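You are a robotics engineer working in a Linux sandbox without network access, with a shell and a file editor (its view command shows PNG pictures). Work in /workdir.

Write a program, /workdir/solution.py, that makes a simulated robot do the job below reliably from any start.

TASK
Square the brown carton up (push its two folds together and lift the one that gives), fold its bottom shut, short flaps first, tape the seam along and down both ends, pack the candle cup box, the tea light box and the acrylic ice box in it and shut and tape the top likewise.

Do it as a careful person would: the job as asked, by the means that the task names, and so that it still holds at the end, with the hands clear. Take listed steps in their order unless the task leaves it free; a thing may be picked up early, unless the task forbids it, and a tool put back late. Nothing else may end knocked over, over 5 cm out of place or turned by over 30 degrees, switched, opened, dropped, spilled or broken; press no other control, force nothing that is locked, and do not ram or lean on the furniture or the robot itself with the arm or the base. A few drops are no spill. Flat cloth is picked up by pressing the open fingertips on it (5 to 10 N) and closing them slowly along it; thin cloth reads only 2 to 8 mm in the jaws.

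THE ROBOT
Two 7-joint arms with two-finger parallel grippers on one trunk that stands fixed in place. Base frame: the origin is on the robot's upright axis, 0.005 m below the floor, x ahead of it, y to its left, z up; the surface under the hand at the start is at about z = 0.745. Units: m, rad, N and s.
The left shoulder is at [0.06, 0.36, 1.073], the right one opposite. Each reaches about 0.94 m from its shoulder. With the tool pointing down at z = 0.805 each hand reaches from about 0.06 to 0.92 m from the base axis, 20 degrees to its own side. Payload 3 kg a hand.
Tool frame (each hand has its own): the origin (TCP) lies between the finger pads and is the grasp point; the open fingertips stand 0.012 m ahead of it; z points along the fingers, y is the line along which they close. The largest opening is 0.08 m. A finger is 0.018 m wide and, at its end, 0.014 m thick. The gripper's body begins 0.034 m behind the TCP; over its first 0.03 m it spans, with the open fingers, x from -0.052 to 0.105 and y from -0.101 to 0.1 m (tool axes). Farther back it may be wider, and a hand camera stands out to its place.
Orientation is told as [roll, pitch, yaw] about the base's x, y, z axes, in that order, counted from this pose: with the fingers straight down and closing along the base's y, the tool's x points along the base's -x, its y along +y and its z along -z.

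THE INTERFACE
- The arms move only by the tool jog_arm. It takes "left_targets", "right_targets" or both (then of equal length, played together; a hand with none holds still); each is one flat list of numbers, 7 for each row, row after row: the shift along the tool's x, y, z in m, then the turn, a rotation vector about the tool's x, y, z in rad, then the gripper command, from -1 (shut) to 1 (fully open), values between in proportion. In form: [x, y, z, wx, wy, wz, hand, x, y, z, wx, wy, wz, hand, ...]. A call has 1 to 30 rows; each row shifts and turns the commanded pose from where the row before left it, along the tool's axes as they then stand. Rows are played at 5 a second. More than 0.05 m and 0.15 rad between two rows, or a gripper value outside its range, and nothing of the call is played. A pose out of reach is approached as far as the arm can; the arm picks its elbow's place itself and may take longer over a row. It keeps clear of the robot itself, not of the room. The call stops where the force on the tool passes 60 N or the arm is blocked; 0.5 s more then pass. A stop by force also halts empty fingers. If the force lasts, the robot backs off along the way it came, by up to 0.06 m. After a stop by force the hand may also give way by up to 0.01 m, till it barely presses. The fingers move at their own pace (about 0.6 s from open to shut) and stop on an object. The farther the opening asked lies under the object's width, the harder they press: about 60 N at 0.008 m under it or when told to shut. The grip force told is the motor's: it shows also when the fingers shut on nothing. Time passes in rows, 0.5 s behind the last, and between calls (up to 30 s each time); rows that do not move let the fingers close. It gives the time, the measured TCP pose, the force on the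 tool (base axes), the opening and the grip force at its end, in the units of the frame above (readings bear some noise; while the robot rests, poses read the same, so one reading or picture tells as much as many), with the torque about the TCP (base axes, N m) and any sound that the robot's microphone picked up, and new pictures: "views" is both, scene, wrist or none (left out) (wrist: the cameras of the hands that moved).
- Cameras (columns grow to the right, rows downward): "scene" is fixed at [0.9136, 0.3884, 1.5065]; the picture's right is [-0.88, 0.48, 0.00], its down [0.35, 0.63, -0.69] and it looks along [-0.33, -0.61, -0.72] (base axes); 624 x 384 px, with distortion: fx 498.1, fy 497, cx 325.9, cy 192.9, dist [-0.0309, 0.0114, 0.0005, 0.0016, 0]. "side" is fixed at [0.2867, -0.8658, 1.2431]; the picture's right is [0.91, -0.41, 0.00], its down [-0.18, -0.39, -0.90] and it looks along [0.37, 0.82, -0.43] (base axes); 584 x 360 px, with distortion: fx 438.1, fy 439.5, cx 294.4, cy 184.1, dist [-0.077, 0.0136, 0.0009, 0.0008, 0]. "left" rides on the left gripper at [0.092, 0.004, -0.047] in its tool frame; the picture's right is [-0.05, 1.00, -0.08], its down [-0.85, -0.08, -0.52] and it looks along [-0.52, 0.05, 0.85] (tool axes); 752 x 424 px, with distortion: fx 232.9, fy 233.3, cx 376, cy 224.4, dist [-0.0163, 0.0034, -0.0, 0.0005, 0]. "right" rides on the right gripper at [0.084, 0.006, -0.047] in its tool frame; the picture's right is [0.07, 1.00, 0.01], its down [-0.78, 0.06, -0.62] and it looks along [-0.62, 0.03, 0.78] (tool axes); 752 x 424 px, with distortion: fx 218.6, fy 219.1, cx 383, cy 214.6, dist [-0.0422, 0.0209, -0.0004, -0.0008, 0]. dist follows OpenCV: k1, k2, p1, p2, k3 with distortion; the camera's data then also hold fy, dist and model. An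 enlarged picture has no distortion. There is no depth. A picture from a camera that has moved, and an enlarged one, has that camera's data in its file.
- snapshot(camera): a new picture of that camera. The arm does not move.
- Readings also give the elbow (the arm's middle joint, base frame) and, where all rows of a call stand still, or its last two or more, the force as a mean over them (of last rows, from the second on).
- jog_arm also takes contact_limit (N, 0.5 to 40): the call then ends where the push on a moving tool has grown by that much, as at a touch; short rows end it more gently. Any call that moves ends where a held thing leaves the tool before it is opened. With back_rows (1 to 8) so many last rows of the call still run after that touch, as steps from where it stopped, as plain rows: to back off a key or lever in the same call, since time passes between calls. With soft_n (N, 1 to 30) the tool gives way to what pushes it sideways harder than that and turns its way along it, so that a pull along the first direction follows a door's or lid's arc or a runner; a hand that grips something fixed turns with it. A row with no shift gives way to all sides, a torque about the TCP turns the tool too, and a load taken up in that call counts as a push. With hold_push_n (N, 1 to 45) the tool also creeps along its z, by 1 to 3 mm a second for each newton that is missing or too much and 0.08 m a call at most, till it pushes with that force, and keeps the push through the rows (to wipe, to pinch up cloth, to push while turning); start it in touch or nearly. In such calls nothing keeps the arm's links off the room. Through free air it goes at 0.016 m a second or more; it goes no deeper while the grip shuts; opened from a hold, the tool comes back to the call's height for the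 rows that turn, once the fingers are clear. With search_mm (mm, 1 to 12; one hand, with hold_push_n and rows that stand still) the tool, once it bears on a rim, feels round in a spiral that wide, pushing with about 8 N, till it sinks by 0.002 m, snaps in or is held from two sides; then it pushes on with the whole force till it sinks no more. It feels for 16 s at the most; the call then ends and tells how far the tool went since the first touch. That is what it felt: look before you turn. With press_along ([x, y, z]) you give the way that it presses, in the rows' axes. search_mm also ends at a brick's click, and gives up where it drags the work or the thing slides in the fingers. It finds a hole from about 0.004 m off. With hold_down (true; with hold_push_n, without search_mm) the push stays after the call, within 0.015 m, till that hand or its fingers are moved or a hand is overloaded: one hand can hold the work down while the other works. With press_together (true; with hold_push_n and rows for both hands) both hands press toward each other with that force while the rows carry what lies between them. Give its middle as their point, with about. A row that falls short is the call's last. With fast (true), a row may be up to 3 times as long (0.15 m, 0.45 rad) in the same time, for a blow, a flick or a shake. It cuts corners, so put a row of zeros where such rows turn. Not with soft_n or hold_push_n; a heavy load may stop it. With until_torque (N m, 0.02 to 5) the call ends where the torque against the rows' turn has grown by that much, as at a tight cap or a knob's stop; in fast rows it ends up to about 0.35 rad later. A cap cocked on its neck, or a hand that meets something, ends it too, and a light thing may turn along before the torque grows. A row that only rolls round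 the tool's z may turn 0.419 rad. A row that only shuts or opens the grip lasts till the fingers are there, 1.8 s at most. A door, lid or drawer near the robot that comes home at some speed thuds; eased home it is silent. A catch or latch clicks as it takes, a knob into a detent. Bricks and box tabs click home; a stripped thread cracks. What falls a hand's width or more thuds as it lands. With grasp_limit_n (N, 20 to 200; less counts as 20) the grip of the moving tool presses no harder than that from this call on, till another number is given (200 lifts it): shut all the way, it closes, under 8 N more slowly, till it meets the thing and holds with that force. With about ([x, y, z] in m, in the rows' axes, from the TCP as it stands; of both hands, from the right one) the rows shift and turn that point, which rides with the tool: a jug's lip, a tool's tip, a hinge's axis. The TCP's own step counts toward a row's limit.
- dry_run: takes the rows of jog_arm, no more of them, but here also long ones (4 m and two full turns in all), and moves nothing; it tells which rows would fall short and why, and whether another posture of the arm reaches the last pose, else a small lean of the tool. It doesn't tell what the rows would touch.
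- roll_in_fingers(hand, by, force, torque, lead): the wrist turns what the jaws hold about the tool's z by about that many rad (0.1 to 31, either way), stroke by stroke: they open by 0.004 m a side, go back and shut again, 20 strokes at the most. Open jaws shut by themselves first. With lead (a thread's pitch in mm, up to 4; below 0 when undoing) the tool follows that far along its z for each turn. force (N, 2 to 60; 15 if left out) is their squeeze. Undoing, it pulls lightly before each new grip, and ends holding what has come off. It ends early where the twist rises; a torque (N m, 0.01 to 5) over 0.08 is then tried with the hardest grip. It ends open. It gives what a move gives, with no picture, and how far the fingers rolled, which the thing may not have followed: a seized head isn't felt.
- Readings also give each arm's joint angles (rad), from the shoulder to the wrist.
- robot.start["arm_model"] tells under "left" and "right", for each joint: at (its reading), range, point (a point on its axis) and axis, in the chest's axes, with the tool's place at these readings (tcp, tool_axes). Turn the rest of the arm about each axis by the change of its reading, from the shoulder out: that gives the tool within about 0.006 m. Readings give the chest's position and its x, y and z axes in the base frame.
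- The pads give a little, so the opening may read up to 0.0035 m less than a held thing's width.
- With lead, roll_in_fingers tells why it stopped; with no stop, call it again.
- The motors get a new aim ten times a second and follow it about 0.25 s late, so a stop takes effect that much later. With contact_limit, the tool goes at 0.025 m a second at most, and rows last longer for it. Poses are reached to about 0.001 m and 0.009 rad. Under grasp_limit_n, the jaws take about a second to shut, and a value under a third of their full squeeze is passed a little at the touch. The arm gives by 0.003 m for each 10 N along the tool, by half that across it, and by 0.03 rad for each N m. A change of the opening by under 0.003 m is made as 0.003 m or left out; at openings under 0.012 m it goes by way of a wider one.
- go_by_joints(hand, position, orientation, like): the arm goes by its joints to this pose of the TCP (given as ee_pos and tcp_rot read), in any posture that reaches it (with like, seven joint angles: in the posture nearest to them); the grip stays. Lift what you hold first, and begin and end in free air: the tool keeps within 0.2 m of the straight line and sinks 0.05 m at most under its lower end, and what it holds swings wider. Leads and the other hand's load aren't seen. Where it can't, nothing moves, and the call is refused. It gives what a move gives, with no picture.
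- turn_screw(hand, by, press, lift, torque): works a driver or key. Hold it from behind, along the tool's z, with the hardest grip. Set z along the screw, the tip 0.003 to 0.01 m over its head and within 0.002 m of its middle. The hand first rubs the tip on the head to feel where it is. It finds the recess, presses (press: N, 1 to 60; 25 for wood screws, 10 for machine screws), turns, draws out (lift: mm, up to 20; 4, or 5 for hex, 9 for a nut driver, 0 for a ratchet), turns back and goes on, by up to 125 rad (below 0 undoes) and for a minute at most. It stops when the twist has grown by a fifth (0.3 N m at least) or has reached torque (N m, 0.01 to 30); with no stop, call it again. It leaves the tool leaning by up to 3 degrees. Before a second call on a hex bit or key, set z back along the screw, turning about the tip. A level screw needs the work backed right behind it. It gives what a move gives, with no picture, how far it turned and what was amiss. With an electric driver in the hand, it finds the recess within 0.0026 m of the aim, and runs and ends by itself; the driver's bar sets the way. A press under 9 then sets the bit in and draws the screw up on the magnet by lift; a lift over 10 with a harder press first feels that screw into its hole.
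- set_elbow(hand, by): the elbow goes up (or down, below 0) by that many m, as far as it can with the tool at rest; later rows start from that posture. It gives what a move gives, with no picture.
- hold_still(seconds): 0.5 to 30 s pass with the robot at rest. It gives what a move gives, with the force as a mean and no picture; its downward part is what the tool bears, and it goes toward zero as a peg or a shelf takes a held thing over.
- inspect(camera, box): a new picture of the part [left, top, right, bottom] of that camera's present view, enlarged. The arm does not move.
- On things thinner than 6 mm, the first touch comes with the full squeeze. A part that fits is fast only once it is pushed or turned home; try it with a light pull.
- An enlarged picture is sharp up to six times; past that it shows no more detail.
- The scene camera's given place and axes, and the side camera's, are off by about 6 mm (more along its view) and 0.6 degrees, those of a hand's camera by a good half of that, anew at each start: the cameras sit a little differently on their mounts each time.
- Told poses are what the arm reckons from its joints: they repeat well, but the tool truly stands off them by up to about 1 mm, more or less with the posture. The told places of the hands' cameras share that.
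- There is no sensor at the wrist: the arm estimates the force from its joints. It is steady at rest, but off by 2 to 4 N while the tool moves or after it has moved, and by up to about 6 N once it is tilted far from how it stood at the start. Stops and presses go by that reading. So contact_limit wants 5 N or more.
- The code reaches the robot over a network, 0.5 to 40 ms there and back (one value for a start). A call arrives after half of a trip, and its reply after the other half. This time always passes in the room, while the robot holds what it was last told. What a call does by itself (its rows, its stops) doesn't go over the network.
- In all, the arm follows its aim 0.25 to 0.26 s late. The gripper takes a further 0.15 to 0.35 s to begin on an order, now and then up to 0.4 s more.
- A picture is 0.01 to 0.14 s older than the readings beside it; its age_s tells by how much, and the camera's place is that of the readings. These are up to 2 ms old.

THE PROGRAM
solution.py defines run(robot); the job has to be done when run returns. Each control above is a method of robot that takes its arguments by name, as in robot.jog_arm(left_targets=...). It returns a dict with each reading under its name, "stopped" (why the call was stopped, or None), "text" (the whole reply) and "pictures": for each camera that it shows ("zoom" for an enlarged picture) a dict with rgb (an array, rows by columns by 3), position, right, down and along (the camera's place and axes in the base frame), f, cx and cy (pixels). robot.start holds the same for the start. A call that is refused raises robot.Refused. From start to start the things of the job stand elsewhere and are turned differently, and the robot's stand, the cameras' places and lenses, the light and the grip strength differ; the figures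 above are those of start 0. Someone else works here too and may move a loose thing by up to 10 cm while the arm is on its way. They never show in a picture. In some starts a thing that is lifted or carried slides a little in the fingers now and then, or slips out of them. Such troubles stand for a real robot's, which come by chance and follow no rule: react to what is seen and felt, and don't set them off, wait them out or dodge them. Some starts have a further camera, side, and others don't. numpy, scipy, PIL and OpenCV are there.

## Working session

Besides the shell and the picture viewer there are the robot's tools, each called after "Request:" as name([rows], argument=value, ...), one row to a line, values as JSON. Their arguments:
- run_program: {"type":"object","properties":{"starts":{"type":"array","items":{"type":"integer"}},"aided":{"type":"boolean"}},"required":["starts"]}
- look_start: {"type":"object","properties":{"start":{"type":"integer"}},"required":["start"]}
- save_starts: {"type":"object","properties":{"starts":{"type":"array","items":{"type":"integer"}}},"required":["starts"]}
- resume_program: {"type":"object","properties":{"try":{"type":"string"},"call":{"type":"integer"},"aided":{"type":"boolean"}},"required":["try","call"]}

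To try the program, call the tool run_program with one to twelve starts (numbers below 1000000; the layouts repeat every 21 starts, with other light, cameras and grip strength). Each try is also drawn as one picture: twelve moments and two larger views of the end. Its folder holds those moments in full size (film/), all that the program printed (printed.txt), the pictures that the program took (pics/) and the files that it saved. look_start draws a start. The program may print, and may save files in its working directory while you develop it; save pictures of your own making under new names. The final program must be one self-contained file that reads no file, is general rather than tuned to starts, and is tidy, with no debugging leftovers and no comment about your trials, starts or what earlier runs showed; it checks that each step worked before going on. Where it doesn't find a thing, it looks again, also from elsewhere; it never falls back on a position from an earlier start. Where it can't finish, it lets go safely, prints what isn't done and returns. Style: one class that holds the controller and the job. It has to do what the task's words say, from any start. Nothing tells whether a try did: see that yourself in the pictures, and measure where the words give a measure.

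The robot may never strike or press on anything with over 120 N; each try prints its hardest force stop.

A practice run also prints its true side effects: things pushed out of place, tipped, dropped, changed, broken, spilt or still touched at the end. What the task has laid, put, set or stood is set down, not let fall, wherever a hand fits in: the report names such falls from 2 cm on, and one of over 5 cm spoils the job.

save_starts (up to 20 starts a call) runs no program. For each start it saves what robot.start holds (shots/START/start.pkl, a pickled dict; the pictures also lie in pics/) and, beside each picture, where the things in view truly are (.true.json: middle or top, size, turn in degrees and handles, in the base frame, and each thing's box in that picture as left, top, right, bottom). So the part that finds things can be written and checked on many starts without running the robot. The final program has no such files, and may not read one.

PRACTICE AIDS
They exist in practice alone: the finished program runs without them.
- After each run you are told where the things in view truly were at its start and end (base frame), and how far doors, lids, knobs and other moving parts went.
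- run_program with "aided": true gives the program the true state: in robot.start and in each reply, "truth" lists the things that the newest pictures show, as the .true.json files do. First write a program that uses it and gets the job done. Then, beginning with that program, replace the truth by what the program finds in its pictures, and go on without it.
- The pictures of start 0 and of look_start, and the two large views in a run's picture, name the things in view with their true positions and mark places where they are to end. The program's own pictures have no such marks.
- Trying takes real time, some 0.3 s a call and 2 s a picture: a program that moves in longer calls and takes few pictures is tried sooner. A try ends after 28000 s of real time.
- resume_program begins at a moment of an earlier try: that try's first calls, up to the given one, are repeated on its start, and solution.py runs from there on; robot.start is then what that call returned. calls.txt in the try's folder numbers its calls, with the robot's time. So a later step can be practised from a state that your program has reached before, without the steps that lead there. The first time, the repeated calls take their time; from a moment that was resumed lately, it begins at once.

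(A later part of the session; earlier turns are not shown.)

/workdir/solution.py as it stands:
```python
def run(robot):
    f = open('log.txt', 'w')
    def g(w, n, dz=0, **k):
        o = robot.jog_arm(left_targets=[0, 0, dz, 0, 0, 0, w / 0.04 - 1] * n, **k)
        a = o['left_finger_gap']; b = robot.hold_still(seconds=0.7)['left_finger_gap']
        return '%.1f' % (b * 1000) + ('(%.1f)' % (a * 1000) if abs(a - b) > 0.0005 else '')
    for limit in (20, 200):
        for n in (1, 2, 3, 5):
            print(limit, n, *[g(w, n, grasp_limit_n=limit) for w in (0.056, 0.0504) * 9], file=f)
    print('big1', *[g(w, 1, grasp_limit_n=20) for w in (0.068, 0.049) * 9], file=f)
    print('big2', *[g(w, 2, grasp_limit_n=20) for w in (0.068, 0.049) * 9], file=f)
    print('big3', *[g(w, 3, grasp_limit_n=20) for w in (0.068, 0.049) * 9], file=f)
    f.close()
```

```bash
cd /workdir && wc src/*.py && cat dev/mk.sh && cat src/a_head.py && cat src/b_motion.py
```

```text
   212   1248   8412 src/a_head.py
   356   2376  18288 src/a_image.py
   220   1602  10974 src/a_poses.py
   131    755   6860 src/b_motion.py
   124    911   7512 src/c_look.py
   146   1248  10789 src/d_plan.py
   177    993   9764 src/e_handle.py
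    75    403   4277 src/f_open.py
   170    932   9390 src/g_flaps.py
   121    672   6325 src/h_tape.py
    61    252   2930 src/j_job.py
   112   1052   7343 src/x_aid.py
  1905  12444 102864 total
#!/bin/bash
# usage: mk.sh test.py [run call]
cd /workdir; cat src/[a-w]_*.py src/x_aid.py "$1" > solution.py
if [ -n "$2" ]; then python3 -c "
import sys,zlib,base64,glob
f=glob.glob('runs/$2/**/state_$3.pkl',recursive=True)[0]
print('BASE=$3;STATE=%r'%base64.b64encode(zlib.compress(open(f,'rb').read())))" >> solution.py; else echo "BASE=0;STATE=None" >> solution.py; fi
python3 -m py_compile solution.py
"""Erects a flat carton, tapes its bottom, packs three boxes into it and tapes its top."""
import re
from contextlib import suppress
from itertools import islice, product, takewhile
from types import SimpleNamespace

import cv2
import numpy as np
from scipy.optimize import minimize
from scipy.spatial.transform import Rotation

X, Y, UP = np.eye(3)
DOWN = np.diag([-1.0, 1.0, -1.0])
HANDS = ("left", "right")
SIDE = {"left": 1.0, "right": -1.0}
OTHER = {"left": "right", "right": "left"}
OPEN, SHUT = 1.0, -1.0
ARM, TABLE = 0.715, 0.743
ATTEMPTS = 5
REST = [0.0, -0.3, 0.0, 2.4, 0.0, 1.0, 0.0]
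# Where the left hand looks round from: x, y, z, turn inward and tilt. The right hand mirrors it.
SURVEY = ((0.48, 0.2, 1.16, 0, -12), (0.72, 0.25, 1.1, 0, 0), (0.6, 0.17, 1.13, 85, -8), (0.6, 0.14, 1.13, 165, -15))

# The carton, in metres: wall lengths, hinge heights over its middle, flaps.
LENGTH, WIDTH, BOARD = 0.19, 0.135, 0.0035
LONG_HINGE, SHORT_HINGE, FLAP = 0.0503, 0.046, 0.0675
TO_FLAP_TIPS, TO_SHUT_FACE = 0.119, 0.0538
FLAT = 2.0
# Opening it: the angle between its walls, how far the hands press past the folds, and the lean of each hand.
OPENING = ((FLAT, -0.02, 10, 20), (FLAT, 0, 10, 20), (FLAT, 0.018, 10, 20), (6, 0.018, 10, 20), (15, 0.012, 10, 20),
           (30, 0.007, 10, 20), (45, 0.005, 12, 25), (60, 0.001, 25, 30), (72, 0.001, 31, 30), (83, 0.001, 31, 30))
# Pushing a flap: its fold, how far from its hinge it is touched, and the hand's lean.
# The pads meet the flap squarely as long as they can: slanted, they slip, and the light carton slides away.
PUSHING = ((-62, 0.05, 62), (-25, 0.044, 84), (0, 0.044, 84), (15, 0.043, 74), (30, 0.043, 62), (45, 0.0385, 57),
           (60, 0.03, 57), (90, 0.027, 57), (105, 0.024, 57), (130, 0.021, 55))
# The roller's outermost places: along the seam, over the carton's middle, and the slope of the gun.
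TAPE_CORNERS = ((0.14, 0.1, 10), (0.14, 0.007, 10), (-0.085, 0.062, -45), (-0.12, 0.064, -65), (-0.11, 0.005, -65))

BOXES = {
    "candle cup box": (0.115, 0.052, 0.042),
    "tea light box": (0.12, 0.042, 0.038),
    "acrylic ice box": (0.075, 0.05, 0.04),
}
# Where each goes, along the carton from its middle and over the table, and the roll and the pitch of the hand that
# sets it there: rolled, the hand dips deeper into the opening.
PACKING = {
    "candle cup box": (0.0365, 0.042, 15, 12),
    "tea light box": (-0.0365, 0.043, -15, 12),
    "acrylic ice box": (0.025, 0.0705, 0, 0),
}
# The leans along a box with which a hand may grip it.
PITCHES = (0, -22, 22)

# Colours, as Lab's a and b over its lightness.
TINTS = {"candle cup box": (0.0, 0.0), "tea light box": (-0.26, -0.14), "acrylic ice box": (0.33, -0.39),
         "tape gun": (0.68, 0.47), "leaflet": (0.0, 0.05)}
CELL = 0.003
SETTING, SQUEEZE, ROLLING_FORCE, HANDLE = 7, 0.005, 5, 0.022

# Points over a hand's body, camera and neck in the tool frame, and over the end of a forearm from the wrist's joint.
HAND = np.array([*product((-0.045, 0.03), (-0.101, -0.05, 0, 0.05, 0.101), (-0.034, -0.07, -0.11)),
                 *product((0.074, 0.111), (-0.022, 0.022), (-0.05, -0.086)),
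                 *((*rim, z) for rim in ((0.06, 0), (0, 0.06), (-0.06, 0), (0, -0.06)) for z in (-0.16, -0.2, -0.24, -0.29))])
FOREARM = np.array([*product((0.04, -0.05, -0.14), (-0.045, 0.04, 0.125), (-0.04, 0.04))])
# The camera and the edges of a fingertip in the tool frame; three places on the tape gun, from where it is gripped.
CAMERA = np.array([0.088, 0.0, -0.047])
FINGERTIP = np.array([[0.0065, 0, 0.012], [-0.0065, 0, 0.012], [0.009, 0, 0.0095], [-0.009, 0, 0.0095]])
ROLL_TOP = np.array([0.074, 0.0275, 0.0245])
ROLLER = np.array([0.1807, -0.0327, 0.0])
SIDE_PLATE = np.array([0.14, -0.01, -0.029])


def require(condition, complaint):
    if not condition:
        raise RuntimeError(complaint)


def first(entry):
    return entry[0]


# ---------------------------------------------------------------------- geometry

def length(v):
    return np.linalg.norm(v, axis=-1)


def unit(v):
    return v / length(v)[..., None]


def cos(degrees):
    return np.cos(np.radians(degrees))


def sin(degrees):
    return np.sin(np.radians(degrees))


def wrap(degrees, period=360):
    return (degrees + period / 2) % period - period / 2


def heading(degrees):
    return np.array([cos(degrees), sin(degrees), 0.0])


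def bearing(v):
    return np.degrees(np.arctan2(v @ Y, v @ X))


def turn(axis, degrees):
    return Rotation.from_rotvec(np.radians(degrees) * np.asarray(axis, float)).as_matrix()


def frame(z, x):
    """The axes whose z is given and whose x lies nearest to the given one."""
    z = unit(z)
    x = unit(x - z * (x @ z))
    return np.column_stack([x, np.cross(z, x), z])


def slant(out, degrees):
    """The upright, leant toward `out`."""
    return UP * cos(degrees) + out * sin(degrees)


def lean(out, degrees):
    """A tool that points down, its wrist and its camera leant toward `out`."""
    return frame(-slant(out, degrees), slant(out, degrees + 90))


def touching(point, normal, axes):
    """The tool position at which the fingertips touch a plane at `point`."""
    tip = axes[:, 2] * 0.012
    return point - tip + normal * (tip @ normal - min(FINGERTIP @ axes.T @ normal))


def jaws(opening):
    return float(np.clip(opening / 0.04 - 1, -1, 1))


def back_from(pose, distance):
    return (pose[0] - pose[1][:, 2] * distance, *pose[1:])


def raised(pose, height):
    return (pose[0] + UP * height, *pose[1:])


def alike(pose, other):
    return length(pose[0] - other[0]) < 0.02 and Rotation.from_matrix(pose[1].T @ other[1]).magnitude() < 0.15


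# ---------------------------------------------------------------------- the arms

def shoulder(hand):
    return np.array([0.06, 0.36 * SIDE[hand], 1.073])


def wrist(hand, position, axes):
    """Where the wrist's joint stands from the shoulder."""
    flange = position - axes[:, 2] * 0.21 - shoulder(hand)
    return flange - 0.088 * unit(flange - axes[:, 2] * (flange @ axes[:, 2:]))


def middle_roll(hand, position):
    return bearing(position - shoulder(hand)) - 45 * SIDE[hand]


def roll_of(hand, position, axes):
    """By how many degrees the tool is rolled from the middle of the wrist's range."""
    return wrap(bearing(np.cross(axes[:, 1], UP) - axes[:, 0]) - middle_roll(hand, position))


def swing_and_roll(hand, position, axes, before):
    """Splits an orientation into a tilt and a roll that stays in the wrist's range, or close to the roll before."""
    normal = np.cross(-UP, axes[:, 2])
    tilt = normal / max(np.linalg.norm(normal), 1e-9) * np.arccos(np.clip(-axes[2, 2], -1, 1))
    roll = np.radians(middle_roll(hand, position) + roll_of(hand, position, axes))
    step = wrap(roll - before, 2 * np.pi)
    return np.r_[tilt, before + step if abs(step) < 0.4 else roll]


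def forearm(joint):
    """The direction of the forearm that brings the wrist's joint to its place."""
    reach = length(joint)[..., None]
    slope = np.arcsin(joint[..., 2:] / reach) - np.arccos(np.minimum((reach + 0.0476 / reach) / 0.786, 1)) - 0.21
    return unit(joint * [1, 1, 0]) * np.cos(slope) + UP * np.sin(slope)


def strain(hand, position, axes):
    """How near a pose comes to the other hand's home or to an end of the reach, the wrist's bend or its roll. 1 is the end."""
    joint = wrist(hand, position, axes)
    reach, sideways = length(joint) / ARM, unit(np.cross(UP, joint))
    bend = np.cross(forearm(joint), sideways) @ axes[:, 2] - (sideways @ axes[:, 2]) ** 2
    roll = abs(roll_of(hand, position, axes)) / (190 + 32 * axes[2, 2])
    across = 0.73 - SIDE[hand] * (position - axes[:, 2] * 0.1) @ Y
    return np.max([across, reach, 1.24 - reach, 0.78 + 0.4 * bend, 0.7 + 0.3 * roll], axis=0)


def arm_points(hand, position, axes, grip=OPEN):
    """Points over the outside of a hand and its forearm, the twelve of the fingers first."""
    fingers = [(x, side * (0.02 * (grip + 1) + y), z) for side in (-1, 1) for x in (-0.009, 0.009)
               for y, z in ((0, 0.012), (0.014, 0.012), (0.02, -0.012))]
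    joint = wrist(hand, position, axes)
    ahead = forearm(joint)
    hinge = unit(np.cross(ahead, axes[:, 2]))
    strut = (shoulder(hand) + joint)[..., None, :] + FOREARM @ np.stack([ahead, hinge, np.cross(ahead, hinge)], axis=-2)
    return np.concatenate([position[..., None, :] + np.r_[fingers, HAND] @ axes.T, strut], axis=-2)


class CartonJob:
    """Drives the two arms through the whole job."""

    def __init__(self, robot):
        self.robot = robot
        self.reading = robot.start
        self.aim = {hand: self.pose(hand) for hand in HANDS}
        self.grip = {hand: OPEN for hand in HANDS}
        self.wound = {hand: 0.0 for hand in HANDS}
        self.mounts = {hand: SimpleNamespace(error=np.zeros(6)) for hand in HANDS}
        self.table, self.table_edges = TABLE, []
        self.carton = self.gun = self.leaflet = None
        self.boxes = []
        self.work = self.gun_home = self.load = self.slipped = self.roller = None
        self.holding_down = self.squared = False

    # ------------------------------------------------------------------ moving

    def pose(self, hand):
        axes = Rotation.from_euler("xyz", self.reading[hand + "_tcp_rot"]).as_matrix() @ DOWN
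        return np.array(self.reading[hand + "_ee_pos"]), axes

    def force(self, hand):
        return np.array(self.reading[hand + "_ft_force"])

    def gap(self, hand):
        return self.reading[hand + "_finger_gap"]

    def twist(self, hand):
        return abs(self.reading[hand + "_joint angles"][2])

    def rows(self, goals, speed, spin):
        """Divides the ways through the goals, (position, axes, grip) for each hand, into rows."""
        now = {hand: (*self.aim[hand], self.grip[hand]) for hand in goals}
        rows = {hand: [] for hand in goals}
        for stage in zip(*goals.values()):
            legs, count = {}, 1
            for hand, goal in zip(goals, stage):
                start = now[hand]
                goal = tuple(goal) + (None,) * (3 - len(goal))
                end = now[hand] = tuple(a if b is None else b for a, b in zip(start, goal))
                first = swing_and_roll(hand, *start[:2], self.wound[hand])
                last = swing_and_roll(hand, *end[:2], first[3])
                self.wound[hand] = last[3]
                angle = np.linalg.norm((last - first)[:3]) + abs(last[3] - first[3])
                count = max(count, int(np.ceil(max(np.linalg.norm(end[0] - start[0]) / speed, angle / spin) / 0.2)))
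                legs[hand] = start[0], end[0], first, last, end[2]
            for hand, (here, there, first, last, grip) in legs.items():
                for share in np.arange(1, count + 1) / count:
                    angles = first + (last - first) * share
                    axes = Rotation.from_rotvec(angles[:3]) * Rotation.from_rotvec(UP * angles[3])
                    rows[hand].append((here + (there - here) * share, axes.as_matrix() @ DOWN, grip))
        return rows

    def targets(self, hand, rows):
        position, axes = self.aim[hand]
        numbers = []
        for there, to_axes, grip in rows:
            numbers += [*axes.T @ (there - position), *Rotation.from_matrix(axes.T @ to_axes).as_rotvec(), grip]
            position, axes = there, to_axes
        return [float(number) for number in numbers]

    def follow(self, goals, speed=0.22, spin=0.7, **options):
        """Moves the hands through their goals. Returns False where a touch ended the move."""
        rows = self.rows(goals, speed, spin)
        while all(rows.values()):
            targets = {hand + "_targets": self.targets(hand, rows[hand][:30]) for hand in rows}
            self.reading = self.robot.jog_arm(**targets, **options)
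            stopped, short = self.reading["stopped"], re.search(r"out of reach.*?row (\d+)", self.reading["text"])
            played = int(short[1]) if short else 30
            wanted, rows = {hand: rows[hand][:played][-1] for hand in rows}, {hand: rows[hand][played:] for hand in rows}
            for hand, row in wanted.items():
                self.aim[hand], self.grip[hand] = self.pose(hand) if stopped or short else row[:2], row[2]
            if stopped and "contact_limit" in options:
                return False
            require(not stopped, stopped)
            if short:
                require(all(alike(row, self.aim[hand]) for hand, row in wanted.items()), "a pose was out of reach")
                rows = self.rows(rows, 0.22, 0.7)
        return True

    def move(self, *stages, **options):
        """Moves the hands together through stages, each a goal for every hand."""
        return self.follow({hand: [stage[hand] for stage in stages] for hand in stages[0]}, **options)

    def shift(self, hands, by, **options):
        return self.move({hand: (self.aim[hand][0] + by,) for hand in hands}, **options)

    def withdraw(self, hands, distance, speed=0.1):
        self.move({hand: back_from(self.aim[hand], distance) for hand in hands}, speed=speed)

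    def settle(self, hands=HANDS, grip=None, **options):
        """Lets the hands rest, so that their forces read true, and sets their fingers."""
        self.follow({hand: [(None, None, grip)] * 3 for hand in hands}, **options)

    def wait(self, seconds):
        self.reading = self.robot.hold_still(seconds=seconds)

    def above(self, hand, position, axes):
        """A place over all things on the table, as nearly above a pose as the arm reaches."""
        position = np.r_[position[:2], max(position[2], self.table + 0.32)]
        while np.linalg.norm(wrist(hand, position, axes)) > 0.97 * ARM:
            position = position + unit((shoulder(hand) - position) * [1, 1, 0]) * 0.005
        return position

    def travel(self, goals):
        """Goes up, over and down to goals in free air. What the hands then lack is made up in the next move."""
        ways = {hand: [(self.above(hand, *self.aim[hand]),), (self.above(hand, *goal[:2]), *goal[1:]), goal, goal]
                for hand, goal in goals.items()}
        there = all(length(goal[0] - self.aim[hand][0]) < 0.005 for hand, goal in goals.items())
        self.follow({hand: way[2 * there:] for hand, way in ways.items()})
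        self.aim.update({hand: self.pose(hand) for hand in goals})

    def home(self, *hands):
        """Brings hands aside, and unwinds an arm whose shoulder has twisted on the way."""
        goals = {hand: (np.array([0.45, 0.56 * SIDE[hand] - 0.04, self.table + 0.33]), DOWN) for hand in hands}
        try:
            if not all(alike(self.aim[hand], goals[hand]) for hand in hands):
                self.travel(goals)
        except RuntimeError as trouble:
            require(all(self.aim[hand][0][2] > self.table + 0.25 for hand in hands), trouble)
        for hand, goal in goals.items():
            if self.twist(hand) > 0.6 or not alike(self.aim[hand], goal):
                with suppress(self.robot.Refused):
                    self.reading = self.robot.go_by_joints(hand=hand, position=goal[0].tolist(), orientation=[0, 0, 0], like=REST)
                self.aim[hand] = self.pose(hand)

    def make_way(self, hand):
        if not self.holding_down:
            self.home(OTHER[hand])
```

```bash
cd /workdir && cat src/e_handle.py src/j_job.py
```

```text
    # ------------------------------------------------------------------ handling things

    def tow(self, hand, pose, item, steps):
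        self.move({hand: pose}, speed=0.05, contact_limit=8)
        require(length(self.pose(hand)[0] - pose[0]) < 0.004, "the fingers met something beside the " + item.name)
        self.follow({hand: [(None, None, jaws(0.068 / -pose[1][2, 2] - 0.002) if pose[2] == OPEN else SHUT)] * 6})
        self.log("towing", self.gap(hand), self.reading[hand + "_finger_force"], self.pose(hand)[0] - pose[0])
        self.follow({hand: [carried(pose[:2], item, step) for step in steps]}, speed=0.07, spin=0.4)
        self.settle([hand], pose[2])

    def drag(self, hand, pose, item, steps):
        self.move({hand: raised(pose, 0.006)}, speed=0.08)
        require(not self.move({hand: raised(pose, -0.012)}, speed=0.012, contact_limit=6),
                "the fingers do not meet the " + item.name)
        self.follow({hand: [carried(self.aim[hand], item, step) for step in steps[:1] * 5 + steps]}, speed=0.07, spin=0.4,
                    hold_push_n={"carton": 16, "tape gun": 11}.get(item.name, 7), press_along=(-UP @ pose[1]).tolist())
        self.aim[hand] = self.pose(hand)

    def way_to_slide(self, steps, blocks):
        """The means, the hand and its pose that bring a thing along most easily, and the steps that they reach."""
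        item, options = steps[0], []
        for draw, ways, bias in ((self.tow, tows(item), 0), (self.drag, presses(item), 12)):
            for hand, pose in ways:
                poses = [carried(pose, item, step) for step in steps]
                count = max(2, len([*takewhile(lambda there: strain(hand, *there[:2]) < 0.993, poses)]))
                effort = max(toil(hand, there, blocks) for there in poses[:count]) + 50 * (strain(hand, *pose[:2]) > 0.993)
                options.append((effort + bias + 5 * pose[1][2, 2] - 2 * count, draw, hand, pose, steps[:count]))
        return min(options, key=first)[1:]

    def slide(self, item, goal):
        """Draws a thing over the table toward a goal, in the fingers or under their pressing tips."""
        blocks = blocks_of(self.others(item))
        draw, hand, pose, steps = self.way_to_slide(between(item, goal), blocks)
        least = min(room(hand, carried(pose, item, step), blocks) for step in steps)
        require(least > (-0.04 if self.carton.lying else -0.01), "the %s cannot be got at" % item.name)
        self.make_way(hand)
        self.approach(item, {hand: back_from(pose, 0.05)})
        draw(hand, pose, item, steps)
        self.log("slid", least)
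        self.withdraw([hand], 0.04)
        item.middle, item.yaw = steps[-1].middle, steps[-1].yaw
        self.find(item)

    def take(self, item, goals, pitches=PITCHES):
        """Grips a thing in the way that suits both its place and one of its goals, and lifts it. Returns that goal."""
        blocks = blocks_of(self.others(item))
        _, hand, pose, goal = min([(toil(hand, pose, blocks) + toil(hand, carried(pose, item, goal), blocks), hand, pose, goal)
                                   for hand, pose in grips(item, pitches) for goal in goals], key=first)
        self.make_way(hand)
        self.approach(item, {hand: raised(pose, 0.05)})
        require(self.move({hand: pose}, speed=0.05, contact_limit=8), "the fingers met something beside the " + item.name)
        self.close_on(hand, item)
        position, axes = self.pose(hand)
        offset = axes.T @ (item.middle - position) * [1, 0, 1]
        self.load = SimpleNamespace(hand=hand, item=item, offset=offset, axes=pose[1].T @ axes_of(item))
        self.shift([hand], UP * 0.06, speed=0.08)
        self.check_load()
        return goal

    def close_on(self, hand, item):
        """Grips the gun with full force. A box, whichever face it lies on, is squeezed no more than it can spring back."""
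        if item is self.gun:
            return self.follow({hand: [(None, None, SHUT)] * 6}, grasp_limit_n=200)
        for box in laid(item, item.middle[2] - item.size[2] / 2):
            self.follow({hand: [(None, None, jaws(box.size[1] - 0.003))] * 6}, grasp_limit_n=20)
            if self.squeezes(hand):
                return vars(item).update(vars(box))

    def squeezes(self, hand):
        return self.reading[hand + "_finger_force"] > 3

    def load_width(self):
        return HANDLE if self.load.item is self.gun else self.load.item.size[1]

    def has_load(self):
        return abs(self.gap(self.load.hand) - self.load_width()) < 0.005 and self.squeezes(self.load.hand)

    def check_load(self):
        require(self.has_load(), "the %s is not in the fingers" % self.load.item.name)

    def look_at_load(self, hand, droops=(0,)):
        """Sees with a hand's camera how the held thing sits between the fingers, where it may have drooped by such angles."""
        load, views, found = self.load, self.look([hand]), []
        self.check_load()
        position, axes = self.pose(load.hand)
        for droop in droops:
            seen = changed(load.item, middle=position + axes @ load.offset, frame=axes @ load.axes, yaw=0.0, pitch=droop)
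            knobs = [(seen, "middle", seen.frame[:, axis] * 0.004) for axis in (0, 2)] + [(seen, "pitch", 5.0)]
            found.append((fit(views, [seen], knobs, span=40), seen))
        support, seen = max(found, key=first)
        self.log("load", seen, support)
        if support > 0.35:
            load.offset, load.axes = axes.T @ (seen.middle - position), axes.T @ axes_of(seen)

    def holding(self, goal):
        """The pose of the hand that brings the held thing to a goal."""
        axes = axes_of(goal) @ self.load.axes.T
        return goal.middle - axes @ self.load.offset, axes

    def set_down(self, goal, over=0.02, slack=0.008):
        """Lowers the held thing to a goal, feeling its way from so high over it, and lets it go."""
        hand, item = self.load.hand, self.load.item
        self.travel({hand: raised(self.holding(goal), over + 0.04)})
        self.look_at_load(hand)
        pose = self.holding(goal)
        self.move({hand: raised(pose, over + 0.03)}, {hand: raised(pose, over)}, speed=0.08)
        self.follow({hand: [raised(pose, height) for height in np.linspace(0.006, -0.002, 5)]}, speed=0.05, contact_limit=7)
        self.log("lowered", self.pose(hand)[0] - pose[0])
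        self.check_load()
        require(self.pose(hand)[0][2] - pose[0][2] < slack, "the %s does not go down" % item.name)
        self.settle([hand], jaws(self.load_width() + 0.009), grasp_limit_n=200)
        item.middle, item.yaw, self.load = goal.middle, goal.yaw, None
        self.withdraw([hand], 0.035, speed=0.05)
        self.shift([hand], UP * over)

    def clear_away(self, item, busy, pitches=PITCHES):
        """Brings a thing out of the busy points' way and to where it can be gripped."""
        self.find(item)
        for _ in range(6):
            if self.free_grips(item, pitches) and clearance(busy, blocks_of([item])) > 0.008:
                return
            needed = pitches if self.free_grips(item) else PITCHES
            if self.free_grips(item) and (spot := self.free_spot(item, busy, pitches)):
                self.set_down(self.take(item, [spot]))
            elif self.squared and (shift := self.uncovering(item, needed)) is not None:
                self.bring_carton(self.carton.middle + shift)
                self.find(item)
            else:
                self.slide(item, self.within_grasp(item, self.others(item), needed))
        raise RuntimeError("the %s stays in the way" % item.name)

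    def make_room(self, busy):
        """Clears the boxes from the busy points, first those that are free to grip."""
        boxes = [box for box in self.boxes if clearance(busy, blocks_of([box])) < 0.012]
        while boxes:
            boxes.sort(key=lambda box: not self.free_grips(box))
            self.clear_away(boxes.pop(0), busy)

    def way_of_gun(self, *fixed):
        """The room that it takes to draw the tape gun within reach past these things."""
        gun = self.gun
        if most_room(grips(gun, PITCHES), 0, blocks_of([self.leaflet])) > 0.002:
            return taken_up([dict(grips(gun, PITCHES))], [])
        steps = between(gun, self.within_grasp(gun, fixed))
        _, hand, pose, _ = self.way_to_slide(steps, blocks_of(fixed))
        return taken_up([{hand: carried(pose, gun, step)} for step in steps], steps)

    def make_room_to_open(self):
        self.plan_work()
        self.work.flat, busy = self.plan_opening()
        self.make_room(np.r_[busy, self.way_of_gun(self.leaflet, changed(self.work.flat, angle=35.0))])
        if clearance(self.work.place[None] + UP * self.gun.middle[2], blocks_of([self.gun])) < 0.15:
            self.clear_away(self.gun, busy)

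    def fetch_gun(self):
        """Draws the tape gun within reach while the carton still lies low under the forearm."""
        if not self.free_grips(self.gun):
            self.clear_away(self.gun, taken_up([dict(raising(self.carton, 0.04))], []))
            self.find(self.carton)
        self.work.gun = self.gun

    def make_room_to_tape(self):
        self.make_room(np.r_[self.work.room_ahead, taken_up([dict(grips(self.gun, PITCHES))], [])])

    def put_gun_back(self):
        gun, home = self.gun, self.gun_home
        self.find(gun)
        for distance in (0.02, 0.03, 0.034, 0.037):
            if near(gun, home, distance, 500 * distance):
                return
            if self.free_grips(gun) and self.free_grips(home):
                self.set_down(self.take(gun, [home]))
                self.find(gun)
            else:
                self.slide(gun, home)
        raise RuntimeError("the tape gun is not in its place")

    # ------------------------------------------------------------------ the job

    def recover(self):
        """Lets go, sets down what is held and brings the hands clear."""
        self.aim, self.holding_down = {hand: self.pose(hand) for hand in HANDS}, False
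        load = self.load
        if load and not self.has_load():
            self.load, self.slipped = None, load.item
            load.item.middle = np.r_[self.aim[load.hand][0][:2], load.item.middle[2]]
        free = [hand for hand in HANDS if not self.load or hand != load.hand]
        self.settle(free, OPEN)
        with suppress(RuntimeError):
            self.withdraw(free, 0.03)
        self.home(*free)
        if self.load:
            self.home(load.hand)
            self.set_down(changed(load.item))
            self.home(load.hand)

    def insist(self, step, *arguments):
        """Takes a step; where that fails, lets go, looks again and takes it anew."""
        for attempt in range(1, ATTEMPTS + 1):
            try:
                if self.work and attempt > 1:
                    self.find(self.carton) if self.carton.lying else self.find_carton()
                    if self.squared and step != self.pack:
                        self.restore_carton()
                return step(*arguments)
            except (RuntimeError, self.robot.Refused) as trouble:
                print("Trouble:", trouble)
                self.log("trouble")
                self.recover()
                if attempt == ATTEMPTS:
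                    raise

    def parts(self):
        long_flaps = [(self.trap_short_flaps,), (self.swivel, True), (self.fold_last_flap,)]
        return [
            ("finding the things and making room", [(self.survey,), (self.make_room_to_open,)]),
            ("squaring the carton up", [(self.open_up,), (self.fetch_gun,), (self.stand_up,), (self.shear,)]),
            ("folding the bottom shut", [(self.fold_short_flaps, 130), *long_flaps]),
            ("taping the bottom", [(self.make_room_to_tape,), (self.tape,)]),
            ("turning the carton over", [(self.turn_over,), (self.splay, True), (self.swivel, False), (self.splay, False)]),
            *(("packing the " + name, [(self.pack, name), (self.find_carton,)]) for name in PACKING),
            ("folding the top shut", [(self.restore_carton,), (self.fold_short_flaps, 105), *long_flaps]),
            ("taping the top", [(self.tape,)]),
            ("putting the tape gun back", [(self.put_gun_back,), (self.home, *HANDS)]),
        ]

    def run(self):
        parts = self.parts()
        try:
            while parts:
                for step in parts[0][1]:
                    self.insist(*step)
                parts.pop(0)
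            print("The carton is packed, shut and taped.")
        except (RuntimeError, self.robot.Refused) as trouble:
            print("Stopped (%s). Not done: %s, and all that follows it." % (trouble, parts[0][0]))
```

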